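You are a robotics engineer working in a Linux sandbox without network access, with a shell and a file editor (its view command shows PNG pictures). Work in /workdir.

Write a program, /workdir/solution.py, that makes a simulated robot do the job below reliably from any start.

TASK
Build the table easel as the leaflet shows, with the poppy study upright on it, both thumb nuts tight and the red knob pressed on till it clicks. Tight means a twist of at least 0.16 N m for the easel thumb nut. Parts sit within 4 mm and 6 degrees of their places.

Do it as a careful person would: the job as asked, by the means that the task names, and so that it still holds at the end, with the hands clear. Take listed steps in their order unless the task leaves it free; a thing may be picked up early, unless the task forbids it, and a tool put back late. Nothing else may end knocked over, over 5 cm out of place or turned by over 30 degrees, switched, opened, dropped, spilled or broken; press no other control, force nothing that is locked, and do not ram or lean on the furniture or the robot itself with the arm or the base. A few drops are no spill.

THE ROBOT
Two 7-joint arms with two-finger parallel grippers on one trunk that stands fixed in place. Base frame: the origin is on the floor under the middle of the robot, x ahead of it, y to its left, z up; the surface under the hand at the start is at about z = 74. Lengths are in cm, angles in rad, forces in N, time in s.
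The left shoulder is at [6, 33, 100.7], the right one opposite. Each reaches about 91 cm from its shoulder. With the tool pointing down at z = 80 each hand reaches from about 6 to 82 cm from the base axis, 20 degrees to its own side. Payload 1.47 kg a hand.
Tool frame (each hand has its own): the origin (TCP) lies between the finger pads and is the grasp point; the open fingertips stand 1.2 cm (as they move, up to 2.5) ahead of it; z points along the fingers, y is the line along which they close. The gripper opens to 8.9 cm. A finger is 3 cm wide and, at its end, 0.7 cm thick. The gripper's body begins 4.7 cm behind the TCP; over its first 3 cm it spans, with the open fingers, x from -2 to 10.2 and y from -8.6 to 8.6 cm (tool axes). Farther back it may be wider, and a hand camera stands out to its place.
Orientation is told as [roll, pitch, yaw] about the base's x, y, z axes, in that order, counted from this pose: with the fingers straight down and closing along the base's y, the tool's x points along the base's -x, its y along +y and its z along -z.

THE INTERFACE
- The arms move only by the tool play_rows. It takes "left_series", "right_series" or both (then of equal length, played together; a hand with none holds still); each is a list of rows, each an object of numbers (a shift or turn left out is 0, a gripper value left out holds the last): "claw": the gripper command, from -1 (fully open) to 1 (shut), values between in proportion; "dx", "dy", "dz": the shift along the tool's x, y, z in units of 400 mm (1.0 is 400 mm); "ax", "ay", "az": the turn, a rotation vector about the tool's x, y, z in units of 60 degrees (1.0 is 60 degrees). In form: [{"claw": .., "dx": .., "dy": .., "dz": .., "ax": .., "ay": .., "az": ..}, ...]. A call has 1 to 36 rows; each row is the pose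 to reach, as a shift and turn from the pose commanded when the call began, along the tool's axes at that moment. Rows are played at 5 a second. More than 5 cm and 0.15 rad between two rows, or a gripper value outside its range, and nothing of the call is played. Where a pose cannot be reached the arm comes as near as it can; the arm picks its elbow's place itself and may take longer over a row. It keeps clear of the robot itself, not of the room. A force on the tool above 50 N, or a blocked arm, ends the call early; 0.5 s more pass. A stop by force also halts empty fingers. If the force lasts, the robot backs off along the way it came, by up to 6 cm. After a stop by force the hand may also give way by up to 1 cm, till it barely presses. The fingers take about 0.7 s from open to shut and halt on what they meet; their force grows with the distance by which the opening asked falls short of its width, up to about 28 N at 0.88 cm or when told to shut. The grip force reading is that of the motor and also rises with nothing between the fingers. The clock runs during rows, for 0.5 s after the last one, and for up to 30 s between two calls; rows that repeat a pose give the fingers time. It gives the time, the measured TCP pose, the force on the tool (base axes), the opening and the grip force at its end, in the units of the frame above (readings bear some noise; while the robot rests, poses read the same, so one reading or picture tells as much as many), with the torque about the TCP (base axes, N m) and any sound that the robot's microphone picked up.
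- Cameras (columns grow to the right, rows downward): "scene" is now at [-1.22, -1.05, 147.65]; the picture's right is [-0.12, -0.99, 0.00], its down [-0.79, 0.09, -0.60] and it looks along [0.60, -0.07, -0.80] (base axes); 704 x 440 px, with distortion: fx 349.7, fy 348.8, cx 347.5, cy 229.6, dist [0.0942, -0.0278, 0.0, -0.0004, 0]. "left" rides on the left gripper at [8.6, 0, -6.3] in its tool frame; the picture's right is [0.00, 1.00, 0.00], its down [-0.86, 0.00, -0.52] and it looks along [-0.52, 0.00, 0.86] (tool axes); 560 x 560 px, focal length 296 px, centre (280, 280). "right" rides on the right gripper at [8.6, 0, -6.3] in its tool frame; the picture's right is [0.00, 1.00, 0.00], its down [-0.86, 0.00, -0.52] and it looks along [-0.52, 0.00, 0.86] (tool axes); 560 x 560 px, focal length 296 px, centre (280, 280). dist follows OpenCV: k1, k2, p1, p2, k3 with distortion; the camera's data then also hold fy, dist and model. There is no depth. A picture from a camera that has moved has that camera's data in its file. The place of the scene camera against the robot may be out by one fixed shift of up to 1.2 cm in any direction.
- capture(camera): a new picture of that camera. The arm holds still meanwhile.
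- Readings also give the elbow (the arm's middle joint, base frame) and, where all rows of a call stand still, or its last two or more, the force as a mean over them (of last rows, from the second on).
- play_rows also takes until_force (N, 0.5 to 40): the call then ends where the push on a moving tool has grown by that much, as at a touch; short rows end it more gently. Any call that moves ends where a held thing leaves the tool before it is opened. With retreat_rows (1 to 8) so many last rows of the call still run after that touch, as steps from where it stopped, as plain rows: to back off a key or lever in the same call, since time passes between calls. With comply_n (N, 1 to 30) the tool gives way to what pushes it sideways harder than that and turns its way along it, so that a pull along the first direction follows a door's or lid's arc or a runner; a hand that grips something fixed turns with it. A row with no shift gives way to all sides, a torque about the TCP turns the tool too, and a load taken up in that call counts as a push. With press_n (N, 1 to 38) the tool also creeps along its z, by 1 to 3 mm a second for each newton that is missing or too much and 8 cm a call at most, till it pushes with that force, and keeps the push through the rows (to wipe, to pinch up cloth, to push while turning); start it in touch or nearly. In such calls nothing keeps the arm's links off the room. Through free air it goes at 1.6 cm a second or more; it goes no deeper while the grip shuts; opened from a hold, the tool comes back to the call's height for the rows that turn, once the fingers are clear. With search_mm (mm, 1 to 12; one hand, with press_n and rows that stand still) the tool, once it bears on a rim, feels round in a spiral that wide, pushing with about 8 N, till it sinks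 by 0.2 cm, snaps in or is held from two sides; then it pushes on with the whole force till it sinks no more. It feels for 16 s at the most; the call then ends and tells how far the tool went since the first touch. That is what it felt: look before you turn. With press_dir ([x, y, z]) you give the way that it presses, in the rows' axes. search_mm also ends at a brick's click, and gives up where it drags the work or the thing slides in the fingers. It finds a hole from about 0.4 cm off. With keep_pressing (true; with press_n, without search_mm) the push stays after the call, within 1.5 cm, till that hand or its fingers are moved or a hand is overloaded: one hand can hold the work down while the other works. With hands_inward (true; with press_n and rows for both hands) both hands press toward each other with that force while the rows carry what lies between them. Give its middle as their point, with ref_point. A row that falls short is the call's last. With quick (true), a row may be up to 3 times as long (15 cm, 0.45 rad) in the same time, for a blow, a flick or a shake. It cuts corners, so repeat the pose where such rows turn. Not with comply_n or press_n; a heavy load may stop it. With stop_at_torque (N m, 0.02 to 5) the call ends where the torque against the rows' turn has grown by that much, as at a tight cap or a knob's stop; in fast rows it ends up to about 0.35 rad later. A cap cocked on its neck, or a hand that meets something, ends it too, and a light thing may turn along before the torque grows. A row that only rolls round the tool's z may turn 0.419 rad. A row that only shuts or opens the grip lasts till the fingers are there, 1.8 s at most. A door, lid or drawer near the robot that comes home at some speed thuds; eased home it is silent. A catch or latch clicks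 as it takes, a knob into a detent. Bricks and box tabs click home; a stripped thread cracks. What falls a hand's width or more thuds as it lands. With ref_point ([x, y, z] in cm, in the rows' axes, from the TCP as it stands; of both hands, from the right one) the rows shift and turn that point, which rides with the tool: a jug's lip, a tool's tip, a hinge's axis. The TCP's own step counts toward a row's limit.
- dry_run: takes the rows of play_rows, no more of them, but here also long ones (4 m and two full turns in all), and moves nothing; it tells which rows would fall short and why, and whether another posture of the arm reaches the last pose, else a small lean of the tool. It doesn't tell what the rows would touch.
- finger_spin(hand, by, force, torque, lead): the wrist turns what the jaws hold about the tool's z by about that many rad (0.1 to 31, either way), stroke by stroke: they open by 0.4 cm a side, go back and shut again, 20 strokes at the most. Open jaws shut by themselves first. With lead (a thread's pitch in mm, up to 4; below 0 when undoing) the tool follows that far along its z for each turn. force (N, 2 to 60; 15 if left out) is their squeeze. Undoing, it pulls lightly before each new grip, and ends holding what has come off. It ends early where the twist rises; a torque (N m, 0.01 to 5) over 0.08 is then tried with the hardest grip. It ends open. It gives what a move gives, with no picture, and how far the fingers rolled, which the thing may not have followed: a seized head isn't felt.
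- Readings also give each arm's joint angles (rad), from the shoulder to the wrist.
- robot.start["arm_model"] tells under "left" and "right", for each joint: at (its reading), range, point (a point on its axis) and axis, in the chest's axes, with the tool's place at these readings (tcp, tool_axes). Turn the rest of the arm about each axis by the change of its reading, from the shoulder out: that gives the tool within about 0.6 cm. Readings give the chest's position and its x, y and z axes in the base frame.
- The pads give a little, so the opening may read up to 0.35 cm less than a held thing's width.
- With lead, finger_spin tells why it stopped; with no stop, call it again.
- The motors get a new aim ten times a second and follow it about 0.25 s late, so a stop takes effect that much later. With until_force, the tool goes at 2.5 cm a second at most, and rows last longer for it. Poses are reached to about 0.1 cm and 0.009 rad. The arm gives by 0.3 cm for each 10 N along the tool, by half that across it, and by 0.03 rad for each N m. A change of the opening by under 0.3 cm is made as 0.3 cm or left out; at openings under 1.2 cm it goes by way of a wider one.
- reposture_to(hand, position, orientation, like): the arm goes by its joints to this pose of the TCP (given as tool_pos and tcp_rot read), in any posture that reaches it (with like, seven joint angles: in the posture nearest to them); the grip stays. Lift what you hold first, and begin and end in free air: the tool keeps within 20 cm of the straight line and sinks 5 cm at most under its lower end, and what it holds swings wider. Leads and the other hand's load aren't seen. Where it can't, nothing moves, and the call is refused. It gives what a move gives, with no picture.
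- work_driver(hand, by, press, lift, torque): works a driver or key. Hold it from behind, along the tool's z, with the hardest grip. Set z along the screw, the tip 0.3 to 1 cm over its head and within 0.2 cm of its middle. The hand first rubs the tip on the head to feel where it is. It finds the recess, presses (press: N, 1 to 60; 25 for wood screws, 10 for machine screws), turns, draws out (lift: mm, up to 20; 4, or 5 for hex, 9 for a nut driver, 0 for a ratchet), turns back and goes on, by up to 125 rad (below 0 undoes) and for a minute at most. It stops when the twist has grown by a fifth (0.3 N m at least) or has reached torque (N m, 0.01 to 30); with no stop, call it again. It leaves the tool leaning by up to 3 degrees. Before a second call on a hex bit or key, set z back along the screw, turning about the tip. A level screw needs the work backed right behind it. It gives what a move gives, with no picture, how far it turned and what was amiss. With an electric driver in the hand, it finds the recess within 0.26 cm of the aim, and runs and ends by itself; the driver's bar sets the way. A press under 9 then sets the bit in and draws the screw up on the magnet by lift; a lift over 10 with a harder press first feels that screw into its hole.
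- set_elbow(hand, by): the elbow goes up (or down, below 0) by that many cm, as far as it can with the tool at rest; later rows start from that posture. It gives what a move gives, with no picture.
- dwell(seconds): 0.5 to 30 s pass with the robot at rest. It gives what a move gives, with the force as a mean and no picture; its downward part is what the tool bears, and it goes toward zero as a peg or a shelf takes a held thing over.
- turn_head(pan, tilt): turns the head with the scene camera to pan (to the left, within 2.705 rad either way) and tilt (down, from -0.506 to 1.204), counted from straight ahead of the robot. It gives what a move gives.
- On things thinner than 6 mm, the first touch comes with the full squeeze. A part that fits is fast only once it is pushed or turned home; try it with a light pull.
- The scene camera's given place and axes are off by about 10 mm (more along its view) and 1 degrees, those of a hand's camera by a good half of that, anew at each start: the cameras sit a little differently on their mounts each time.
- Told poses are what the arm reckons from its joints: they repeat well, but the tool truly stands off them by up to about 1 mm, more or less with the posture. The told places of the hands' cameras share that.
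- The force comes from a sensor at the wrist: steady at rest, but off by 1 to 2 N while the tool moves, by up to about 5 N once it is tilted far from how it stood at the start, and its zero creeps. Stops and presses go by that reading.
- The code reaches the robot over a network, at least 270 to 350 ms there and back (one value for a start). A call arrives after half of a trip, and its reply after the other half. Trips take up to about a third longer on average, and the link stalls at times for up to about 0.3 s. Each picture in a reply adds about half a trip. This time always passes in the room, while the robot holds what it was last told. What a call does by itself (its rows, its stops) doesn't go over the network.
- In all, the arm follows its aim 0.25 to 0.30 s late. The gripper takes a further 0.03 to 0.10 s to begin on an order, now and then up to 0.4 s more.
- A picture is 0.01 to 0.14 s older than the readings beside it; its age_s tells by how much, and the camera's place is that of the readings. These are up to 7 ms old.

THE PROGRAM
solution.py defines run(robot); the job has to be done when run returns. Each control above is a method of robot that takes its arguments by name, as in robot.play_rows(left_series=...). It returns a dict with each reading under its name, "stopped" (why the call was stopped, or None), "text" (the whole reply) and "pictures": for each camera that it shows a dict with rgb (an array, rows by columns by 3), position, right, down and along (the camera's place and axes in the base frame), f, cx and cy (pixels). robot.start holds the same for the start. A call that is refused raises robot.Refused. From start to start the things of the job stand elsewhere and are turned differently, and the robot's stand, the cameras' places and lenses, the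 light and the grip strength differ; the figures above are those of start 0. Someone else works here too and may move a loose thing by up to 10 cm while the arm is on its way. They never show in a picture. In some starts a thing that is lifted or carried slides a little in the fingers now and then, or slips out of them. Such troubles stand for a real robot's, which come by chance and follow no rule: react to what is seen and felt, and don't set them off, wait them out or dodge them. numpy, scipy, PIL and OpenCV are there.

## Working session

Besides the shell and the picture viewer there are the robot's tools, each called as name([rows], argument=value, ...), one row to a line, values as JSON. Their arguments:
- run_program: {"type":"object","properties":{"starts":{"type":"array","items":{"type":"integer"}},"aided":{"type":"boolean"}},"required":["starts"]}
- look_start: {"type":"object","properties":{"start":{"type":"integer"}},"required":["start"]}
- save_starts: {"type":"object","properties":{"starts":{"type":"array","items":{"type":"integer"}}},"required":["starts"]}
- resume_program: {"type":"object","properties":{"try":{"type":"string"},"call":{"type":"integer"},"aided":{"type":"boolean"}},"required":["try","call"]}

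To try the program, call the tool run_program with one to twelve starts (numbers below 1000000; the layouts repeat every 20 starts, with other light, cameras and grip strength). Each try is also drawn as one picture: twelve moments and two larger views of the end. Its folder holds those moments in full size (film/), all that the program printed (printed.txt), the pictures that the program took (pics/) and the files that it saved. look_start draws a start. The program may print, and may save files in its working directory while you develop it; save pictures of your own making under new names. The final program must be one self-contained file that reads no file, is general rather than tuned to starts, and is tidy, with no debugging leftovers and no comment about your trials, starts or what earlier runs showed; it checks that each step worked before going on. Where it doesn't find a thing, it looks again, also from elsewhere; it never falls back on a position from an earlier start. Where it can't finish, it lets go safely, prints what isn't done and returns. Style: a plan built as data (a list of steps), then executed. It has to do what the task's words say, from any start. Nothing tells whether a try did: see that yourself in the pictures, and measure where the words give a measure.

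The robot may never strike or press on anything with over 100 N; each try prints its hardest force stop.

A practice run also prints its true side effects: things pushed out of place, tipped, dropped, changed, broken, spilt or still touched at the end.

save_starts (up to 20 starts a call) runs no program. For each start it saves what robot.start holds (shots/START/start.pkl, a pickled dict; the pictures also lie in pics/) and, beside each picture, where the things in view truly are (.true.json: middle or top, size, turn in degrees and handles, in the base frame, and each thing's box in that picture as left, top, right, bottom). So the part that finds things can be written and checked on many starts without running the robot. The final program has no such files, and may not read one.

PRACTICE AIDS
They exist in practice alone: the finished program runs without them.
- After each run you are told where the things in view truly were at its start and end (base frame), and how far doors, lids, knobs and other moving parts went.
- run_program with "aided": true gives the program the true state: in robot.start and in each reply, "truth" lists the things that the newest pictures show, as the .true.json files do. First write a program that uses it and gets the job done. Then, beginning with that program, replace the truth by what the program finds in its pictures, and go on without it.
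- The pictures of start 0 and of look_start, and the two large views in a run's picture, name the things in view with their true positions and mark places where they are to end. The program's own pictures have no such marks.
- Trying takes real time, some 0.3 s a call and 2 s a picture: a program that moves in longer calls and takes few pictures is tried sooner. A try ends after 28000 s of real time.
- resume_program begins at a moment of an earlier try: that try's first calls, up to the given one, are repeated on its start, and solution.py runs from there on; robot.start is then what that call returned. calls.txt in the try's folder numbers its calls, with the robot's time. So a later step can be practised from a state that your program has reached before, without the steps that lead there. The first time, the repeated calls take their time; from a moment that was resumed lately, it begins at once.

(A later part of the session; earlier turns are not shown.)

View /workdir/v/s.png

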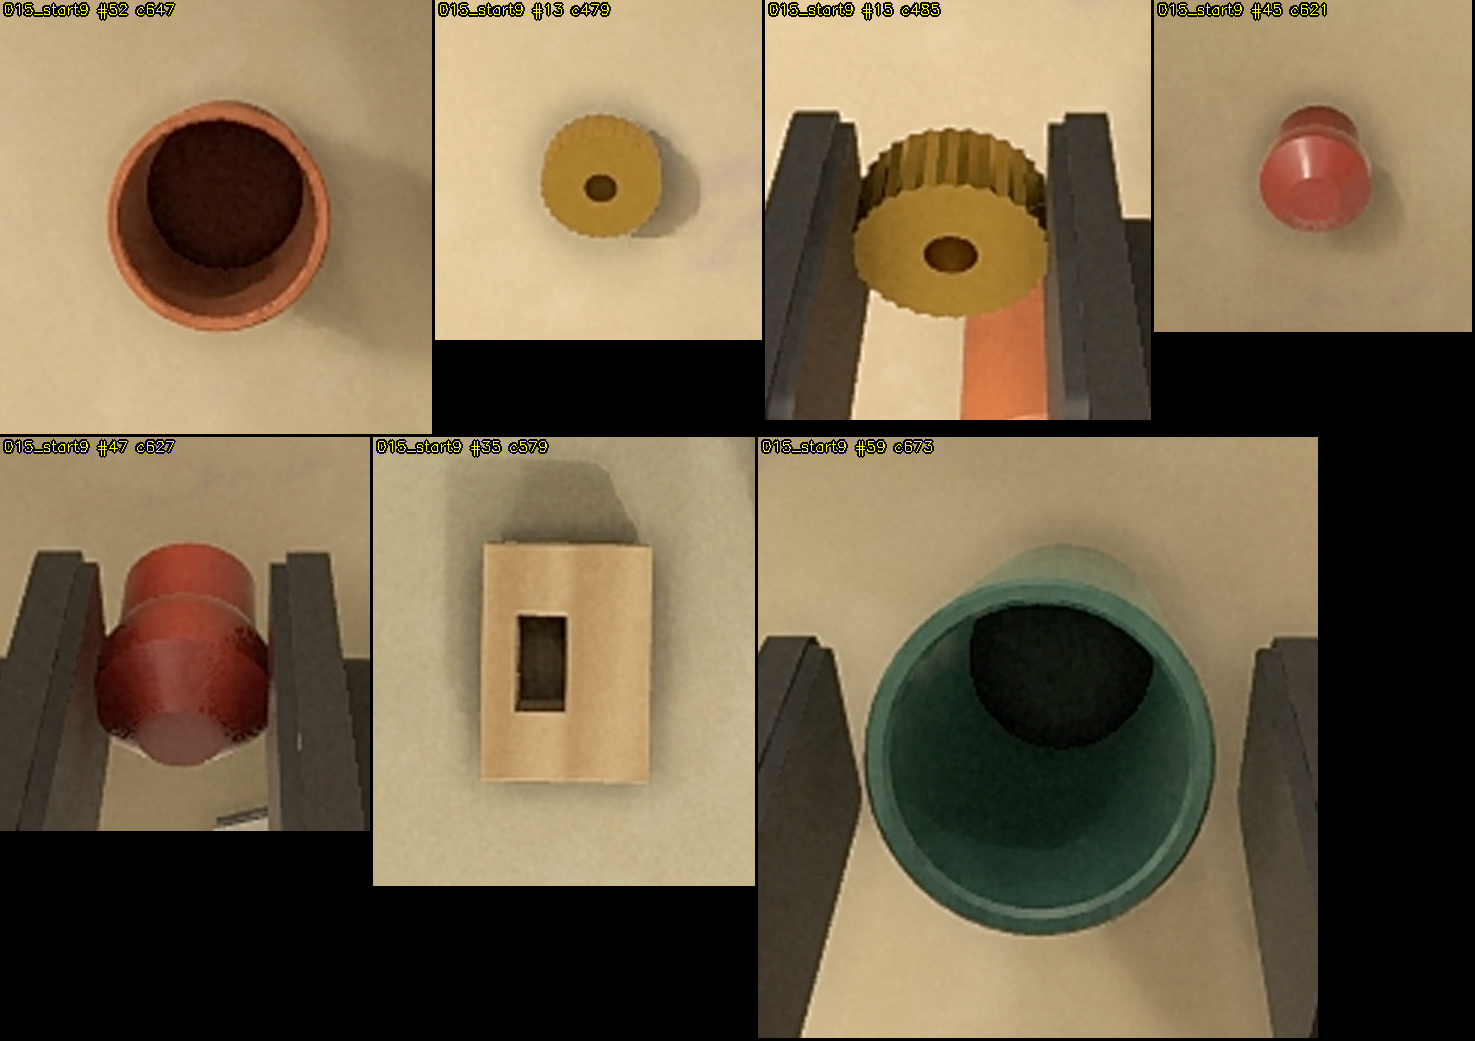

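```bash
cd /workdir && python3 - <<'E'
from ed import *
# --- parts
sub('f_parts.py',"""    axis: np.ndarray = None
    keep_level: bool = False
""","""    axis: np.ndarray = None
""")
between('f_parts.py','    Kind("pot"','    Kind("knob"','''    Kind("pot", cup_shape(2.18, 5.0, 1.94), "clay", grips([(0, 0, 2.0)], -Z, (X,), 4.4, CUPS),
         (SAME, ON_BACK), axis=Z),
    Kind("beaker", cup_shape(1.77, 6.2, 1.53), "green", grips([(0, 0, 2.6)], -Z, (X,), 3.6, CUPS),
         (SAME, ON_BACK), axis=Z),
''')
sub('f_parts.py',"POSTS = {","CUPS = {0.35: 0, 0.6: 0.3, -0.35: 0.5, 0: 0.5, -0.6: 0.8, 0.85: 0.8, -0.85: 1.2}\nPOSTS = {")
between('f_parts.py','''         grips([(0, -2.35, -1.25)]''',"         turns=HALF_TURN, axis=Y","""         grips([(0, -2.35, -1.25)], -Z, (-Y,), 0.8, {-0.44: 0}, play=0.5)
         + grips([(0, -2.6, -1.1)], -Z, (-Y,), 0.8, {-0.2: 0.6, 0: 1.2}, play=0.5)
         + grips([(0, -2.6, -0.32)], -Z, (-Y,), 0.8, {0: 3}, play=0.5),
""")
between('f_parts.py',"def knob_shape():","def pin_shape","""def knob_shape():
    shape = Shape().rod(0.87, 0, 0.75, ends=(True, False)).rod(1.08, 1.3, 1.7, ends=(False, False))
    shape.ring((0, 0, 1.7), Z, 1.08, faces=((0.75, 0.66), (0, 1)))
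    shape.ring((0, 0, 1.3), -Z, 1.08, faces=((0.4, 0.9), (0, 1)))
    shape.ring((0, 0, 2.3), Z, 0.45, faces=((1, 0), (0.75, 0.66)))
    return shape.solid((-0.55, -0.55, 0), (0.55, 0.55, 2.1))


""")
sub('h_motion.py',"""        if arm.load and arm.load.kind.keep_level and (tools @ arm.load.local)[:, 2, 2].min() < 0.9:
            return False
""","")
# --- stances take boxes
sub('h_motion.py',"def stances(self, wishes, parts, way, without):","def stances(self, wishes, parts, way, things):")
sub('h_motion.py',"""on a part at any of its poses, coming from way.
        Each is tagged with the index of its pose.\"\"\"
        room, things = self.scene.room() + self.trunk, self.scene.boxes(without)
""","""on a part at any of its poses, coming from way and
        clear of the things' boxes. Each is tagged with the index of its pose.\"\"\"
        room = self.scene.room() + self.trunk
""")
sub('i_handle.py',"return self.stances(wishes, parts, self.LIFT, [thing])","return self.stances(wishes, parts, self.LIFT, self.scene.boxes([thing]))")
between('i_handle.py',"    def spots(self",None,'''    def spots(self, thing, keep_out):
        """Free places on the table for a thing, the likeliest to serve first."""
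        scene, kind = self.scene, thing.kind
        x, y = np.mgrid[scene.near_edge + 3:78:3, -54:40:3].reshape(2, -1)
        points = np.column_stack([x, y, np.full(len(x), TABLE)])
        reach = np.min([np.linalg.norm((points - arm.linkage.shoulder)[:, :2], axis=1)
                        for arm in self.arms], 0)
        cost = 0.03 * np.linalg.norm(points - thing.T[:3, 3], axis=1) + ((reach - 46) / 14) ** 2
        yaws = np.arange(12) * PI / 6 if kind.axis is not Z else [0]
        poses = np.array([pose(p) @ turn(Z, yaw) @ kind.rests[0] for p in points for yaw in yaws])
        boxes = kind.shape.body.at(poses)
        gaps = np.minimum(boxes.clearance(scene.boxes([thing])), boxes.clearance(keep_out) + 1.0)
        cells = np.clip(Chart.cells(boxes.grown(0.5).corners()), 0, np.array(Chart.SIZE) - 1)
        gaps[~ndimage.binary_erosion(scene.bare, iterations=4)[cells[..., 0], cells[..., 1]].all(1)] = 0
        gaps[(boxes.middle - boxes.extent())[:, 1] < -50] = 0
        gaps = gaps.reshape(len(poses), -1).min(1)
        cost = np.repeat(cost, len(yaws)) + 0.5 * (3 - gaps) + self.random.uniform(0, 0.6, len(poses))
        order = np.argsort(cost + 3 * (kind.shape.body.gaps(poses, self.work_room) < 0))
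        return poses[order[gaps[order] > 1.3]]

    def putting(self, thing, nows, laters, keep_out):
        """A stance for setting a thing down with one of the wishes in nows (with their costs),
        such that one of those in laters can take it up again."""
        spots, turns, things = self.spots(thing, keep_out), thing.kind.turns, self.scene.boxes([thing])
        size = 24 if len(turns) < 8 else 4
        for first in range(0, min(len(spots), 16 * size), size):
            parts = [T @ spin for T in spots[first:first + size] for spin in turns]
            again = {}
            for s in self.stances(laters, parts, self.LIFT, things)[::-1]:
                again[s.tag // len(turns)] = s.cost + laters[s.arm, s.grip]
            parts = [T for k, T in enumerate(parts) if k // len(turns) in again]
            options = [(s.cost + nows[s.arm, s.grip] + again[sorted(again)[s.tag // len(turns)]], s)
                       for s in (self.stances(nows, parts, self.LIFT, things) if parts else [])]
            if options:
                return min(options, key=lambda option: option[0])[1]
        raise Trouble(f"there is no free place for the {thing.kind.name}")

    def set_aside(self, arm, laters, keep_out=Boxes()):
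        self.set_down(arm, self.putting(arm.load, {(arm, self.held(arm)): 0}, laters, keep_out))

    def shift_thing(self, thing, laters, keep_out=Boxes()):
        """Moves a loose thing to a place from which one of the wishes in laters can take it."""
        for _ in range(4):
            picks = {}
            for s in self.picks(thing, list(itertools.product(self.arms, thing.kind.grips)))[::-1]:
                picks[s.arm, s.grip] = s
            if not picks:
                raise Trouble(f"no hand can get at the {thing.kind.name}")
            nows = {wish: s.cost for wish, s in sorted(picks.items(), key=lambda p: p[1].cost)[:8]}
            put = self.putting(thing, nows, laters, keep_out)
            if self.take(thing, picks[put.arm, put.grip]):
                found = self.stances([(put.arm, self.held(put.arm))], [put.T @ inv(put.grip.T)],
                                     self.LIFT, self.scene.boxes([thing]))
                if found:
                    self.set_down(put.arm, found[0])
                else:
                    self.set_aside(put.arm, laters, keep_out)
                return
        raise Trouble(f"the {thing.kind.name} could not be taken up")

    def handy(self, kind):
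        """The wishes with which a kind of part is usually built in."""
        return {(arm, grip): grip.cost for arm in self.arms for grip in kind.grips if grip.cost < 0.5}

    def clear(self, boxes):
        """Moves the loose parts that lie within the boxes to places outside them."""
        for thing in self.scene.movable():
            if thing.shape.hull.at(thing.T).touch(boxes):
                LOG("clearing", thing.kind.name)
                self.shift_thing(thing, self.handy(thing.kind), boxes.grown(0.5))


''')
sub('i_handle.py',"    LIFT = 8 * Z\n","    LIFT = 8 * Z\n    work_room = Boxes()    # where parts are better not set down\n")
sub('g_scene.py',"    def every(self",'''    def movable(self):
        """The loose parts that need no holder to stand in."""
        return [t for t in self.loose() if t.kind.name not in ("study", "pin", "washer")]

    def riders(self):
        return [t for t in self.things if t.carrier is self.base]

    def every(self''')
# --- site choice
between('j_build.py',"    def base_tracks(self","    def drag(self",'''    def base_tracks(self, goals):
        """Ways for the base to the goals, as rows of (x, y, yaw), each with a cost."""
        T = self.scene.base.T
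        start, share = np.r_[T[:2, 3], yaw_of(T)], np.linspace(0, 1, 9)[1:, None]
        for goal in goals:
            for dx, dy, turned in [(None, None, 0.5), (0, 5, 0), (0, -5, 0)] + list(
                    itertools.product((-8, -4), (-4, 0, 4), (0, 0.3))):
                via = (start + goal) / 2 if dx is None else start + (dx, dy, turned * (goal - start)[2])
                length = np.linalg.norm((via - start)[:2]) + np.linalg.norm((goal - via)[:2])
                yield (0.05 * length + 0.3 * (dx is not None),
                       np.vstack([start + share * (via - start), via + share * (goal - via)]))

    def best_tracks(self, goals):
        """For each goal the way that disturbs the fewest parts and no fixture, and its cost."""
        scene, base = self.scene, self.scene.base
        costs, tracks = map(np.array, zip(*self.base_tracks(goals)))
        swept = base.shape.hull.at(flat(*tracks.reshape(-1, 3).T))
        for thing in scene.known([base] + scene.riders()):
            boxes = thing.shape.body.at(thing.T)
            now = base.shape.hull.at(base.T).clearance(boxes)[0]
            gaps = swept.clearance(boxes, 2).reshape(len(tracks), -1)
            costs += (gaps.min(1) < min(1.0, now - 0.2)) * (3 if thing in scene.movable() else 100)
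        overhang = scene.near_edge - (swept.middle - swept.extent())[:, 0].reshape(len(tracks), -1)
        costs += 100 * (overhang[:, -1] > -0.5)
        best = costs.reshape(len(goals), -1).argmin(1) + np.arange(len(goals)) * len(costs) // len(goals)
        return tracks[best], costs[best]

    def rehearse(self, site):
        """How awkward the steps would be for the arms with the base at a site."""
        scene, base, costs = self.scene, flat(*site), []
        gone, built = scene.movable() + [scene.base], scene.base.shape.hull.at(base)
        for step in PLAN[1:]:
            wishes = self.fitting(KINDS[step.kind])
            if step.kind in ("pin", "study"):
                for thing in scene.every(step.kind):
                    wishes = {(s.arm, s.grip): 0 for s in self.picks(thing, wishes)} or wishes
                gone = gone + scene.every(step.kind)
            found = self.seatings(step, wishes, base, scene.boxes(gone) + built)
            costs.append(found[0].cost if found else 50)
            built += KINDS[step.kind].shape.hull.at(base @ step.seat)
        LOG("rehearsed", site, round(sum(costs), 1), np.round(costs, 1))
        return sum(costs)

    def choose_site(self):
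        """A place for the base at which the hands can do every step."""
        sites = np.array(list(itertools.product(np.arange(44, 60, 2.5), np.arange(-16, 9, 3.0),
                                                (-0.3, -0.15, 0, 0.15, 0.3))))
        costs = self.best_tracks(sites)[1]
        promise, tried = costs + (((sites - (51, -6, 0)) / (6, 7, 0.25)) ** 2).sum(1), []
        while promise.min() < 100 and len(tried) < (4 if min(tried, default=[50])[0] < 50 else 14):
            k = promise.argmin()
            tried.append((costs[k] + self.rehearse(sites[k]), k))
            promise += 4 * np.exp(-(((sites - sites[k]) / (3, 3.5, 0.18)) ** 2).sum(1))
        if not tried:
            raise Trouble("there is no room to turn the base")
        return sites[min(tried)[1]]

''')
sub('j_build.py',"""def flat(x, y, yaw):
    return shift(x, y, TABLE) @ turn(Z, yaw)
""","""def flat(x, y, yaw):
    \"\"\"A pose on the table, or an array of them.\"\"\"
    T = np.tile(SAME, np.shape(x) + (1, 1))
    T[..., :3, :3] = Rotation.from_rotvec(np.multiply.outer(yaw, Z)).as_matrix()
    T[..., 0, 3], T[..., 1, 3], T[..., 2, 3] = x, y, TABLE
    return T
""")
sub('j_build.py',"obstacles = self.scene.room() + self.scene.boxes([base])","obstacles = self.scene.room() + self.scene.boxes([base] + self.scene.riders())")
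sub('j_build.py',"linkage, tools = stance.arm.linkage, np.array(track) @ stance.grip.T","linkage, tools = stance.arm.linkage, track @ stance.grip.T")
sub('j_build.py',"np.array(track[:count]) @","track[:count] @")
between('j_build.py',"    def place_base(self","    # ---- putting it in",'''    def place_base(self):
        """Brings the base to its site, or back there if it has strayed far."""
        base = self.scene.base
        if self.site is None:
            self.site = self.choose_site()
            self.work_room = self.WORK_ROOM.at(flat(*self.site))
        for _ in range(7):
            if (gap(base.T, flat(*self.site)) < np.array((3, 0.2) if self.built else (1.2, 0.08))).all():
                base.seat, self.built["base"] = SAME, base
                return
            for arm in self.arms:
                if arm.load:
                    self.set_aside(arm, self.handy(arm.load.kind))
            tracks, costs = self.best_tracks([self.site])
            LOG("base track", costs[0], tracks[0][[7, 15]])
            if costs[0] > 100:
                self.site = None
                raise Trouble("the base's way is blocked")
            self.clear(base.shape.hull.grown(0.75).at(flat(*tracks[0].T)))
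            self.drag(flat(*tracks[0].T))
        raise Trouble("the base could not be turned")

    # ---- fetching a part

    def fitting(self, kind):
        """The wishes with which a kind of part may be built in."""
        return [(arm, grip) for arm in self.arms for grip in kind.grips if grip.cost < 5]

    def seatings(self, step, wishes, base, things):
        """Stances for putting a part in its place. An arm that reaches round to the other arm's
        side of the easel leaves that little room to watch from."""
        seat = base @ step.seat @ pose(-step.drop * np.array(step.way))
        found = self.stances(wishes, [seat @ T for T in KINDS[step.kind].turns],
                             base[:3, :3] @ step.approach, things)
        for s in found:
            wrist = moved(s.T, -22 * Z) - seat[:3, 3]
            s.cost += 0.15 * max(-wrist[1] * np.sign(s.arm.linkage.shoulder[1]), 0)
        return sorted(found, key=lambda stance: stance.cost)

    def fetch(self, step):
        """Gets the step's part into a hand so that it can be put in place; gives that stance."""
        scene, kind = self.scene, KINDS[step.kind]

        def seatings(wishes, without):
            return self.seatings(step, wishes, scene.base.T, scene.boxes(without))

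        for _ in range(8):
            for arm in self.arms:
                if arm.load and arm.load.kind is kind:
                    found = seatings([(arm, self.held(arm))], [arm.load])
                    if found:
                        return found[0]
                if arm.load:
                    self.set_aside(arm, self.handy(arm.load.kind))
            things = [t for t in scene.loose() if t.kind is kind]
            finals = {(s.arm, s.grip): s.cost
                      for s in seatings(self.fitting(kind), things if len(things) == 1 else [])[::-1]}
            if not finals:
                blocked = seatings(self.fitting(kind), scene.movable())
                if not blocked:
                    raise Trouble("no hand reaches the place")
                self.clear(blocked[0].sweep().grown(1.2))
                continue
            options = [(s.cost + finals[s.arm, s.grip], thing, s)
                       for thing in things for s in self.picks(thing, finals)]
            if options:
                self.take(*min(options, key=lambda option: option[0])[1:])
            else:
                LOG("relay", kind.name)
                self.shift_thing(things[0], finals)
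        raise Trouble(f"no {kind.name} could be taken up in a way that serves")

''')
between('j_build.py',"    def screw_down(self",None,'''    def screw_down(self, step, stance):
        """Sets the nut on its stud and turns it till it is tight."""
        arm = stance.arm
        way, before = self.line_up(step, step.gates[-1], stance)
        self.push(arm, way, before + 0.7, 3)
        for _ in range(5):
            arm.command("finger_spin", hand=arm.side, by=31, lead=THREAD_PITCH, torque=NUT_TORQUE)
            arm.aim = arm.tool
            LOG("SPIN", arm.tool[:3, 3], arm.reply.get("fingers rolled"), arm.reply.get("strokes"), arm.reply.get("heard"))
            if "torque asked for" in (arm.reply["stopped"] or ""):
                return
        raise Trouble("the nut does not get tight")

    def click_on(self, step, stance):
        """Presses the knob on, harder each time, till it is heard to click."""
        arm = stance.arm
        way, before = self.line_up(step, step.gates[-1], stance)
        self.push(arm, way, before + 0.5, 5)
        for force in (15, 15, 10, 8):
            self.push(arm, way, 1.5, force, step=0.2)
            LOG("CLICK", arm.tool[:3, 3], arm.force, arm.reply.get("heard"))
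            if arm.reply.get("heard"):
                return
        raise Trouble("the knob does not click")

    def put_in(self, step):
        stance = self.fetch(step)
        arm, thing = stance.arm, stance.arm.load
        LOG("seating", arm.side, round(stance.cost, 2))
        self.travel(arm, stance.hover, stance.q, stance.sweep())
        for gate in step.gates:
            self.watch(step, gate, stance)
            if gate is not step.gates[-1]:
                self.enter(step, gate, stance)
        getattr(self, step.finish)(step, stance)
        thing.seat = step.seat
        thing.set(step.seat, self.scene.base, step.seat)
        self.built[step.name] = thing
        self.let_go(arm, arm.grip)
        self.spread(arm)
        self.scene.measure(self.look(*self.arms), [thing, self.scene.base], 2)
        LOG("seated", step.name, to_twist(inv(step.seat) @ thing.local))

    def recover(self):
        """Backs both hands off and finds out where things are after a mishap."""
        scene, near = self.scene, 50 * X
        for arm in self.arms:
            if arm.load:
                arm.play([arm.aim] * 3, 0)
            if arm.load and not arm.holds():
                arm.load.guess, arm.load, near = None, None, arm.tool[:3, 3]
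            self.withdraw(arm, 1.5)
            self.spread(arm)
        for thing in scene.things:
            if not thing.guess:
                self.relocate(thing, near)

    def do(self, step):
        """Carries out a step, starting it afresh after a mishap."""
        for attempt in range(4):
            try:
                if attempt:
                    self.recover()
                self.place_base()
                if step.name not in self.built:
                    self.put_in(step)
                return
            except Trouble as trouble:
                LOG("TROUBLE", trouble)
                reason = str(trouble)
        raise Trouble(reason)
''')
sub('j_build.py',"O = (0, 0, 0)\n","THREAD_PITCH = 1.0    # mm\nNUT_TORQUE = 0.22    # N m, with a margin over the 0.16 that counts as tight\nO = (0, 0, 0)\n")
sub('i_handle.py',"""            raise Trouble("the base is not where it was")""","""            self.scene.base.guess = None
            raise Trouble("the base is not where it was")""")
sub('j_build.py',"""            if not thing.guess:
                self.relocate(thing, near)
""","""            if not thing.guess:
                self.relocate(thing, flat(*self.site)[:3, 3] if thing is scene.base else near)
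""")
s=open('fake.py').read()
s=s.replace("""    def finger_spin(s,hand,**k): s.t+=40; return dict(s.state,stopped='tight')""","""    def finger_spin(s,hand,**k): s.t+=150; return dict(s.state,stopped='torque asked for')""").replace("s.state['text']='';","s.state['text']=''; s.state['heard']='x';").replace("'base track',","'base track','rehearsed',")
open('fake.py','w').write(s)
E
time ./fk.sh 0 1 2 3 4 5 6 7 8 9 14 16
```

```text
      row falls short left [ 56.  -14.1  99.8] [[ 0.76  0.88 -0.02  0.66  0.01  1.59  0.75]]
      row falls short left [63.   6.3 84. ] [[ 0.29  1.95 -0.15  0.35  0.58  2.56  0.94]]
      row falls short left [63.   6.3 87.2] [[ 0.33  1.24 -0.08  0.36  0.37  1.9   0.69]]
0 water pot: no hand reaches the place | site [59.   -4.   -0.15] t 1036 cpu 26 short 0 ['ledge', 'DRAG', 'brace', 'brace', 'nut', 'clamp']
1 right washer: no hand can get at the washer | site [ 49.  -10.   -0.3] t 484 cpu 20 short 0 ['ledge', 'brace', 'DRAG', 'DRAG', 'brace', 'washer', 'washer', 'washer', 'washer']
2 water pot: no hand reaches the place | site [54.  -7.  -0.3] t 959 cpu 20 short 0 ['ledge', 'DRAG', 'brace']
3 water pot: no hand reaches the place | site [ 54. -10.   0.] t 954 cpu 20 short 1 ['DRAG', 'brace', 'washer']
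4 water pot: no hand reaches the place | site [59.  -7.  -0.3] t 1045 cpu 26 short 0 ['ledge', 'rail', 'brace', 'DRAG', 'brace', 'clamp', 'knob']
5 ledge: the left arm cannot make way | site [54.   -4.   -0.15] t 251 cpu 16 short 0 ['DRAG', 'brace']
6 water pot: no hand reaches the place | site [56.5 -7.  -0.3] t 939 cpu 23 short 0 ['ledge', 'DRAG']
7 water pot: no hand reaches the place | site [51.5  -7.   -0.15] t 1017 cpu 25 short 0 ['ledge', 'brace', 'DRAG', 'brace', 'clamp']
8 water pot: no hand reaches the place | site [54.  -7.  -0.3] t 942 cpu 23 short 2 ['DRAG', 'ledge']
9 right brace: no hand can get at the brace | site [56.5  2.  -0.3] t 137 cpu 14 short 0 ['ledge', 'rail', 'DRAG', 'brace', 'brace', 'brace', 'brace']
14 water pot: no hand reaches the place | site [54.   5.  -0.3] t 1020 cpu 25 short 0 ['ledge', 'rail', 'brace', 'DRAG', 'brace']
16 cross rail: no hand can get at the rail | site [54.    2.   -0.15] t 437 cpu 19 short 0 ['ledge', 'brace', 'brace', 'DRAG', 'brace', 'rail', 'rail', 'rail', 'rail']
real	2m14.096s
user	4m19.251s
sys	0m3.924s
```

```bash
cd /workdir && sed -i 's/grips(\[(0, 0, 2.0)\], -Z, (X,), 4.4, CUPS)/grips([(0, 0, 2.3)], -Z, (X,), 4.4, CUPS)/' src/f_parts.py; python3 fake.py 9 -v 2>&1 | cut -c1-200 | head -30; python3 -c "
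from dev import *
tile([cv2.imread(f'v/fk{n}.png') for n in (1,5,9,16)],'v/s.png',1400)"
```

```text
    0 ==== base
    0 rehearsed [54.0, -4.0, 0.0] 13.9 [0.4, 0.6, 1.1, 1.4, 1.7, 1.5, 0.2, 0.5, 0.0, 0.9, 0.9, 0.8, 0.7, 0.7, 0.3, 0.1, 1.5, 0.8]
    0 rehearsed [59.0, -4.0, 0.0] 62.9 [0.4, 0.5, 1.1, 1.1, 1.6, 1.5, 0.2, 0.4, 0.1, 1.2, 0.9, 50.0, 0.7, 0.7, 0.3, 0.1, 1.3, 0.8]
    0 rehearsed [54.0, -4.0, -0.3] 13.6 [0.3, 0.3, 1.0, 1.1, 1.7, 1.5, 0.2, 0.3, 0.2, 0.9, 0.9, 0.8, 0.7, 0.5, 0.4, 0.1, 1.8, 0.8]
    0 rehearsed [54.0, -1.0, 0.15] 14.3 [0.5, 0.7, 1.1, 1.7, 1.7, 1.5, 0.2, 0.6, 0.1, 0.9, 0.9, 0.7, 0.7, 0.6, 0.3, 0.0, 1.4, 0.8]
    0 base track 6.84 [[62.39, -3.18, -0.28], [54.0, -4.0, -0.3]]
    0 clearing ledge
    0 grasp ledge left 0 0.15 [52.16, 2.56, 78.04]
    21 clearing rail
    21 grasp rail right 3 0.22 [47.39, -1.32, 76.75]
    43 grasp base right 6 0.04 [59.79, -4.61, 78.0]
    52 drag 16 of 16
    61 ==== right upright
    61 grasp upright left 0 0.07 [63.6, 30.95, 77.03]
    72 seating left 0.42
    78 viewpoints 52 31 [1.32, 1.46, 1.59]
    93 ==== left upright
    93 grasp upright left 3 0.24 [65.03, 24.28, 77.03]
    106 seating left 0.47
    114 viewpoints 65 31 [1.67, 1.88, 2.03]
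    132 ==== right brace
    132 relay brace
    132 grasp brace left 4 6.3 [63.73, 10.55, 78.02]
    158 grasp brace left 0 0.07 [57.9, 22.91, 79.17]
    168 seating left 0.89
    173 viewpoints 27 18 [1.74, 1.89, 1.94]
    192 ==== left brace
    192 relay brace
    192 grasp brace left 4 6.12 [72.37, 10.62, 78.03]
    214 grasp brace left 0 0.08 [55.84, 27.54, 79.17]
```

View /workdir/v/s.png

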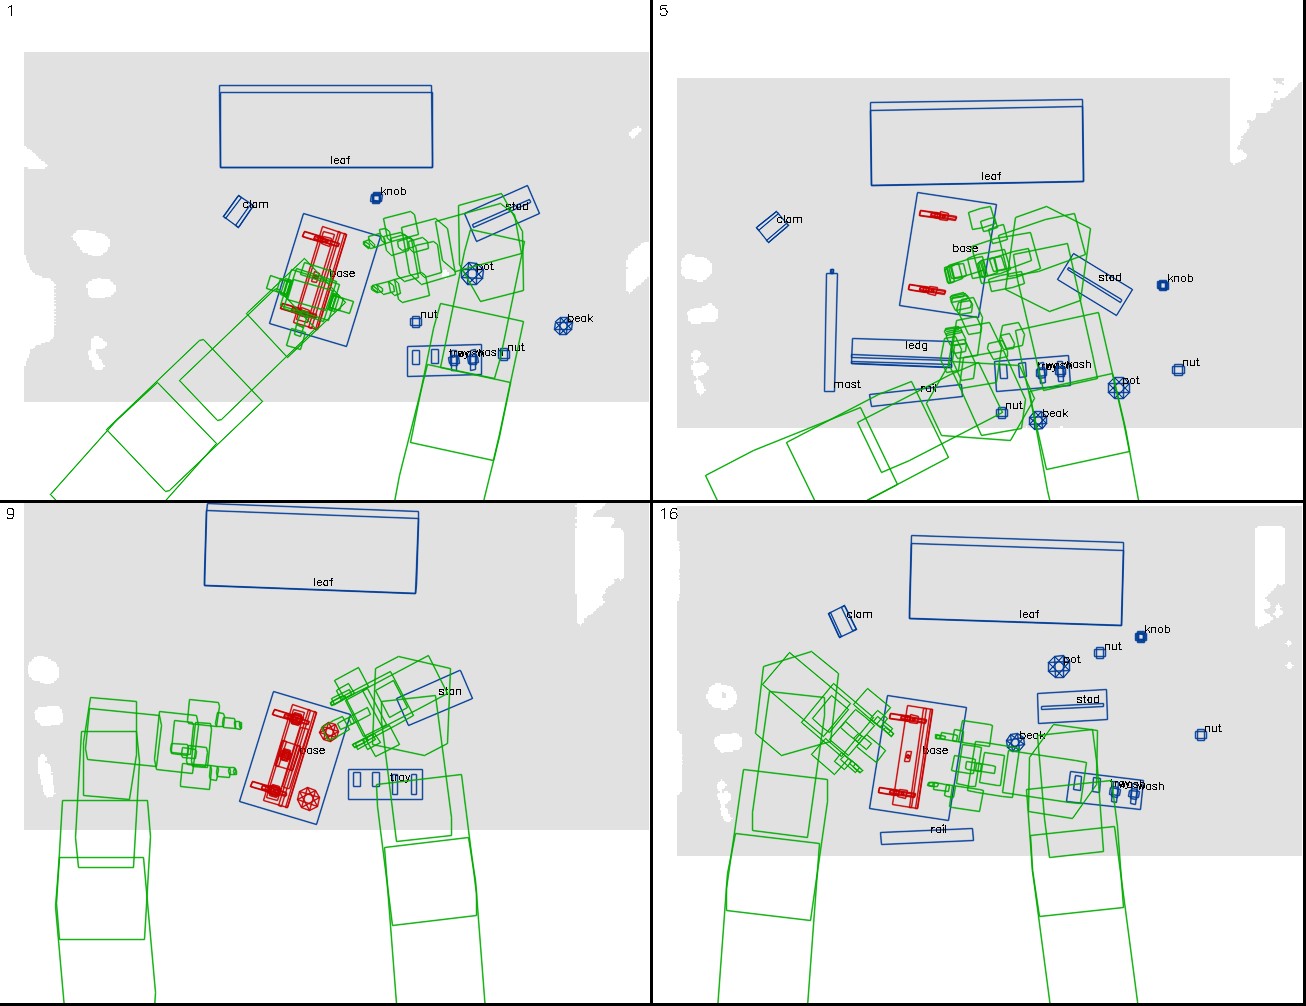

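```bash
cd /workdir; ls; wc -l src/*; cat src/a_math.py src/b_shapes.py src/c_hand.py
```

```text
all.py
ba0.py
cal006.pkl
cal12L.npy
cal12left.npy
cal12right.npy
d1.py
d2.py
d3.py
d4.py
d5.py
dev.py
devrun.py
e1.py
e2.py
ed.py
fake.py
fk.sh
geo.py
k1.py
kin0.py
lg.sh
lib0.py
logger.py
mk.py
montage.py
mx.py
p1.py
pics
runs
sh.py
shots
solution.py
src
start0
t0.py
t1.py
t2.py
t3.py
t4.py
t5.py
t6.py
t7.py
t8.py
v
x1.py
x2.py
zm.py
   184 src/a_math.py
   123 src/b_shapes.py
    29 src/c_hand.py
   265 src/d_vision.py
   215 src/e_arm.py
   221 src/f_parts.py
   251 src/g_scene.py
   237 src/h_motion.py
   258 src/i_handle.py
   462 src/j_build.py
  2245 total
"""Builds the table easel from its loose parts, in the order of the leaflet.

The hand cameras are calibrated on the fingers and the easel base. Every part is found by its
colour and outline and then located by fitting its edges. A part is gripped in a way that suits
both its pick-up and its place, lined up with its place by sight, and pushed home by feel.
Lengths are in cm, angles in rad, poses are 4 x 4 matrices in the robot's base frame.
"""
import functools
import itertools
from dataclasses import dataclass

import cv2
import numpy as np
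from scipy import ndimage
from scipy.sparse.csgraph import dijkstra
from scipy.spatial.transform import Rotation

# ---------------------------------------------------------------------------- poses and boxes

X, Y, Z = np.eye(3)
SAME = np.eye(4)
PI = np.pi
TABLE = 74.0


def unit(v):
    v = np.asarray(v, float)
    return v / np.maximum(np.linalg.norm(v, axis=-1, keepdims=True), 1e-12)


def pose(position=(0, 0, 0), axes=None):
    T = np.eye(4)
    T[:3, 3] = position
    if axes is not None:
        T[:3, :3] = axes
    return T


def shift(x=0.0, y=0.0, z=0.0):
    return pose((x, y, z))


def turn(axis, angle):
    return pose(axes=cv2.Rodrigues(np.asarray(axis, float) * angle)[0])


def inv(T):
    return pose(-T[:3, :3].T @ T[:3, 3], T[:3, :3].T)


def moved(T, points):
    return np.asarray(points, float) @ T[:3, :3].T + T[:3, 3]


def from_twist(v):
    """The pose for a shift (first three numbers) and a rotation vector (last three)."""
    return pose(v[:3], cv2.Rodrigues(np.array(v[3:], float))[0])


def to_twist(T):
    return np.r_[T[:3, 3], Rotation.from_matrix(T[:3, :3]).as_rotvec()]


def gap(A, B):
    """Distance and angle between two poses."""
    v = to_twist(inv(A) @ B)
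    return np.linalg.norm(v[:3]), np.linalg.norm(v[3:])


def between(A, B, shares):
    v = to_twist(inv(A) @ B)
    return [A @ from_twist(v * s) for s in shares]


def yaw_of(T):
    return np.arctan2(T[1, 0], T[0, 0])


def along(T, way, shares):
    """The pose, or each of the poses, shifted by each share of a vector."""
    poses = np.repeat(np.asarray(T)[..., None, :, :], len(shares), -3)
    poses[..., :3, 3] += np.outer(shares, way)
    return poses


def aligned(T, other, axis):
    """The axes of T, turned just enough to share one of their own directions with the other pose."""
    a, b = T[:3, :3] @ axis, other[:3, :3] @ axis
    return turn(unit(np.cross(a, b)), np.arccos(np.clip(a @ b, -1, 1)))[:3, :3] @ T[:3, :3]


def wrapped(angle):
    return (angle + PI) % (2 * PI) - PI


class Boxes:
    """A set of oriented boxes: middles, axes (as columns) and half sizes."""

    def __init__(self, middle=(), axes=(), half=()):
        self.middle = np.reshape(np.asarray(middle, float), (-1, 3))
        self.axes = np.reshape(np.asarray(axes, float), (-1, 3, 3))
        self.half = np.reshape(np.asarray(half, float), (-1, 3))

    @staticmethod
    def of(*corner_pairs):
        lo, hi = np.array(corner_pairs, float).transpose(1, 0, 2)
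        return Boxes((lo + hi) / 2, [np.eye(3)] * len(lo), abs(hi - lo) / 2)

    @staticmethod
    def join(sets):
        sets = [Boxes()] + list(sets)
        return Boxes(*(np.concatenate([getattr(s, k) for s in sets])
                       for k in ("middle", "axes", "half")))

    def __len__(self):
        return len(self.middle)

    def __add__(self, other):
        return Boxes.join([self, other])

    def __getitem__(self, index):
        return Boxes(self.middle[index], self.axes[index], self.half[index])

    def at(self, T):
        """The boxes carried to one pose, or to each of several poses in turn."""
        T = np.reshape(T, (-1, 1, 4, 4))
        middle = (T[..., :3, :3] @ self.middle[..., None])[..., 0] + T[..., :3, 3]
        return Boxes(middle, T[..., :3, :3] @ self.axes, np.tile(self.half, (len(T), 1)))

    def grown(self, by):
        return Boxes(self.middle, self.axes, np.maximum(self.half + by, 0.01))

    def extent(self):
        return (abs(self.axes) @ self.half[..., None])[..., 0]

    def corners(self):
        signs = np.array(list(itertools.product((-1, 1), repeat=3)))
        return self.middle[:, None] + (self.half[:, None] * signs) @ self.axes.transpose(0, 2, 1)

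    def hide(self, points, eye):
        """Which of the points have a box between them and the eye."""
        if not len(self) or not len(points):
            return np.zeros(len(points), bool)
        start = ((eye - self.middle)[:, None] @ self.axes)
        way = (points - eye) @ self.axes
        way = np.where(abs(way) < 1e-9, 1e-9, way)
        a, b = (-self.half[:, None] - start) / way, (self.half[:, None] - start) / way
        enter, leave = np.minimum(a, b).max(2), np.maximum(a, b).min(2)
        return ((enter < leave) & (enter < 1) & (leave > 0)).any(0)

    def touch(self, others, within=0.0):
        return bool((self.clearance(others, within + 0.1) < within).any())

    def gaps(self, poses, others, enough=3.0):
        """The least gap to the others, with the boxes carried to each of the poses."""
        return self.at(poses).clearance(others, enough).reshape(-1, len(self)).min(1)

    def clearance(self, others, enough=3.0):
        """For each box its gap to the nearest of the others, by separating axes."""
        result = np.full(len(self), float(enough))
        if not len(self) or not len(others):
            return result
        near = np.ones((len(self), len(others)), bool)
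        mine, theirs = self.extent() + enough, others.extent()
        for k in range(3):
            near &= (abs(self.middle[:, k, None] - others.middle[:, k])
                     < mine[:, k, None] + theirs[:, k])
        i, j = np.nonzero(near)
        C = self.axes[i].transpose(0, 2, 1) @ others.axes[j]
        t = ((others.middle[j] - self.middle[i])[:, None] @ self.axes[i])[:, 0]
        a, b, A = self.half[i], others.half[j], abs(C)
        best = np.maximum((abs(t) - a - (A @ b[..., None])[..., 0]).max(1),
                          (abs(t[:, None] @ C)[:, 0] - b - (a[:, None] @ A)[:, 0]).max(1))
        for m, n in itertools.product(range(3), repeat=2):
            m1, m2, n1, n2 = (m + 1) % 3, (m + 2) % 3, (n + 1) % 3, (n + 2) % 3
            apart = (abs(t[:, m2] * C[:, m1, n] - t[:, m1] * C[:, m2, n])
                     - a[:, m1] * A[:, m2, n] - a[:, m2] * A[:, m1, n]
                     - b[:, n1] * A[:, m, n2] - b[:, n2] * A[:, m, n1])
            length = np.sqrt(np.maximum(1 - C[:, m, n] ** 2, 0))
            best = np.maximum(best, np.where(length > 0.05, apart / (length + 1e-9), -np.inf))
        np.minimum.at(result, i, best)
        return result


# ---------------------------------------------------------------------------- shapes

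def spread(n):
    """n numbers in 0..1 such that those under any limit lie evenly along the list."""
    return (np.arange(n) * 0.61803398875 + 0.3) % 1


class Shape:
    """What a thing looks like (edge points, round flanks) and the room that it takes (boxes)."""
    SPACING = 0.12

    def __init__(self):
        self.edges = np.zeros((0, 14))    # point, tangent, the two faces' normals, rank, spacing
        self.flanks = []
        self.marks = []
        self.hull = Boxes()
        self.core = Boxes()

    @property
    def body(self):
        """The hull without pegs and studs."""
        volume = self.hull.half.prod(1)
        return self.hull[volume > 0.03 * volume.max()]

    def mark(self, colour, normal, *points):
        """Points that show a telling colour from the side of the normal."""
        self.marks.append((colour, np.array(points, float), normal))
        return self

    def _add(self, points, tangents, normal_a, normal_b, spacing):
        n = len(points)
        columns = [np.broadcast_to(v, (n, 3)) for v in (points, tangents, normal_a, normal_b)]
        self.edges = np.vstack([self.edges, np.column_stack(columns + [spread(n), [spacing] * n])])
        return self

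    def line(self, a, b, normal_a, normal_b):
        a, b = np.asarray(a, float), np.asarray(b, float)
        length = np.linalg.norm(b - a)
        inset = min(0.12, length / 3) / length
        shares = np.linspace(inset, 1 - inset, max(1, int(length / self.SPACING) - 1))
        return self._add(a + shares[:, None] * (b - a), unit(b - a), normal_a, normal_b,
                         self.SPACING)

    def ring(self, middle, axis, radius, hole=False, faces=((1, 0), (0, 1))):
        """A round edge; faces gives its two faces' normals as (along the axis, outward)."""
        n = max(24, int(2 * PI * radius / self.SPACING))
        a = (np.arange(n)[:, None] + 0.5) * 2 * PI / n
        u = unit(np.cross(axis, X if abs(axis[0]) < 0.5 else Y))
        out = np.cos(a) * u + np.sin(a) * np.cross(axis, u)
        normals = [unit(s * axis + r * out) for s, r in (((1, 0), (1, 0)) if hole else faces)]
        return self._add(middle + radius * out, np.cross(axis, out), *normals, 2 * PI * radius / n)

    def window(self, x, y, z, half_x, half_y, side=1):
        """The rim of an oblong hole in a level face."""
        c = [(x + i * half_x, y + j * half_y, z) for i, j in ((-1, -1), (1, -1), (1, 1), (-1, 1))]
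        for k in range(4):
            self.line(c[k - 1], c[k], side * Z, side * Z)
        return self

    def prism(self, outline, axis, lo, hi, ends=(True, True)):
        """A counter-clockwise outline, drawn out along x (outline in y, z) or z (in x, y)."""
        u, v, w = (Y, Z, X) if axis == "x" else (X, Y, Z)
        corners = np.array([a * u + b * v for a, b in outline])
        sides = np.roll(corners, -1, 0) - corners
        normals = unit(np.cross(sides, w))
        for k, corner in enumerate(corners):
            for level, face in itertools.compress(((lo, -w), (hi, w)), ends):
                self.line(corner + level * w, corner + sides[k] + level * w, normals[k], face)
            if np.cross(normals[k - 1], normals[k]) @ w > 0.55:
                self.line(corner + lo * w, corner + hi * w, normals[k - 1], normals[k])
        return self

    def solid(self, lo, hi):
        self.hull += Boxes.of((lo, hi))
        self.core += Boxes.of((lo, hi)).grown(-0.03)
        return self

    def block(self, lo, hi):
        outline = [(lo[0], lo[1]), (hi[0], lo[1]), (hi[0], hi[1]), (lo[0], hi[1])]
        return self.prism(outline, "z", lo[2], hi[2]).solid(lo, hi)

    def rod(self, radius, lo, hi, axis=Z, ends=(True, True)):
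        """A cylinder about an axis through the origin."""
        self.flanks.append((lo * axis, hi * axis, radius))
        for level, side, shown in zip((lo, hi), (-1, 1), ends):
            if shown:
                self.ring(level * axis, side * axis, radius)
        upright = np.eye(4) if axis[2] else turn(X, -PI / 2)
        for angle in np.arange(4) * PI / 4 if radius > 1.5 else (0, PI / 2):
            wide, narrow = radius * np.array((0.97, 0.4) if radius > 1.5 else (1.0, 0.65))
            self.hull += Boxes.of(((-wide, -narrow, lo), (wide, narrow, hi))).at(
                upright @ turn(Z, angle))
        inner = 0.68 * radius
        self.core += Boxes.of(((-inner, -inner, lo + 0.03), (inner, inner, hi - 0.03))).at(upright)
        return self

    def outline(self, eye, spacing):
        """Points and tangents of the edges that face the eye, about spacing (rad) apart."""
        e = self.edges
        sight = eye - e[:, :3]
        distance = np.linalg.norm(sight, axis=1)
        facing = np.maximum((e[:, 6:9] * sight).sum(1), (e[:, 9:12] * sight).sum(1)) / distance
        across = np.linalg.norm(np.cross(e[:, 3:6], sight), axis=1) / distance
        keep = (facing > 0.03) & (e[:, 12] * spacing < e[:, 13] * across / distance)
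        points, tangents = [e[keep, :3]], [e[keep, 3:6]]
        for a, b, radius in self.flanks:
            axis = unit(b - a)
            out = eye - a - axis * ((eye - a) @ axis)
            far = np.linalg.norm(out)
            if far > 1.2 * radius:
                away = np.linalg.norm(eye - (a + b) / 2)
                n = max(1, int(np.linalg.norm(b - a) * far / away ** 2 / spacing))
                line = a + (np.arange(n)[:, None] + 0.5) / n * (b - a)
                for side in (-1, 1):
                    lean = radius / far
                    normal = (lean * out + side * np.sqrt(1 - lean ** 2) * np.cross(axis, out))
                    points.append(line + radius * normal / far)
                    tangents.append(np.tile(axis, (n, 1)))
        points, tangents = np.vstack(points), np.vstack(tangents)
        keep = ~self.core.hide(points, eye)
        return points[keep], tangents[keep]


# ---------------------------------------------------------------------------- the gripper

DOWN = np.diag([-1.0, 1.0, -1.0])
CAMERA = shift(8.62, 0, -6.28) @ turn(Y, -0.5439) @ turn(Z, PI / 2)
WIDE_OPEN = 8.9
TIP_CORNER = 1.35


def finger_reach(opening):
    """How far the fingertips stand ahead of the TCP; they swing on 5.5 cm links."""
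    return np.sqrt(5.5 ** 2 - (opening / 2 - 0.904) ** 2) - 2.954


def hand_boxes(opening):
    """The gripper in its tool frame: fingertips, pads, knuckles, body, and last the camera."""
    tip, pad = finger_reach(opening), opening / 2
    fingers = [((-wide, side * pad, tip - root), (wide, side * (pad + thick), tip - end))
               for wide, thick, root, end in ((TIP_CORNER, 0.65, 0.3, 0), (1.6, 0.65, 1.3, 0.3),
                                              (1.6, 1.25, 3.7, 1.3), (1.3, 2.2, 5.0, 3.7))
               for side in (-1, 1)]
    links = 6 + 0.3 * opening
    return Boxes.of(*fingers, ((-1.3, -links, -9.5), (1.3, -pad, tip - 5)),
                    ((-1.3, pad, -9.5), (1.3, links, tip - 5)),
                    ((-2.1, -4, -7.7), (2.1, 4, -4.7)), ((-3.8, -5, -15), (3.8, 5, -7.7)),
                    ((-5.8, -3, -11.7), (-3.3, 3, -8)), ((-4.2, -4.2, -29), (4.2, 4.2, -15)),
                    ((3.5, -0.7, -12.5), (6.5, 0.7, -9.3)), ((6.5, -0.7, -10.5), (8.5, 0.7, -7.8)),
                    ((7.5, -1.5, -9.4), (11.0, 1.5, -5.8)))
```

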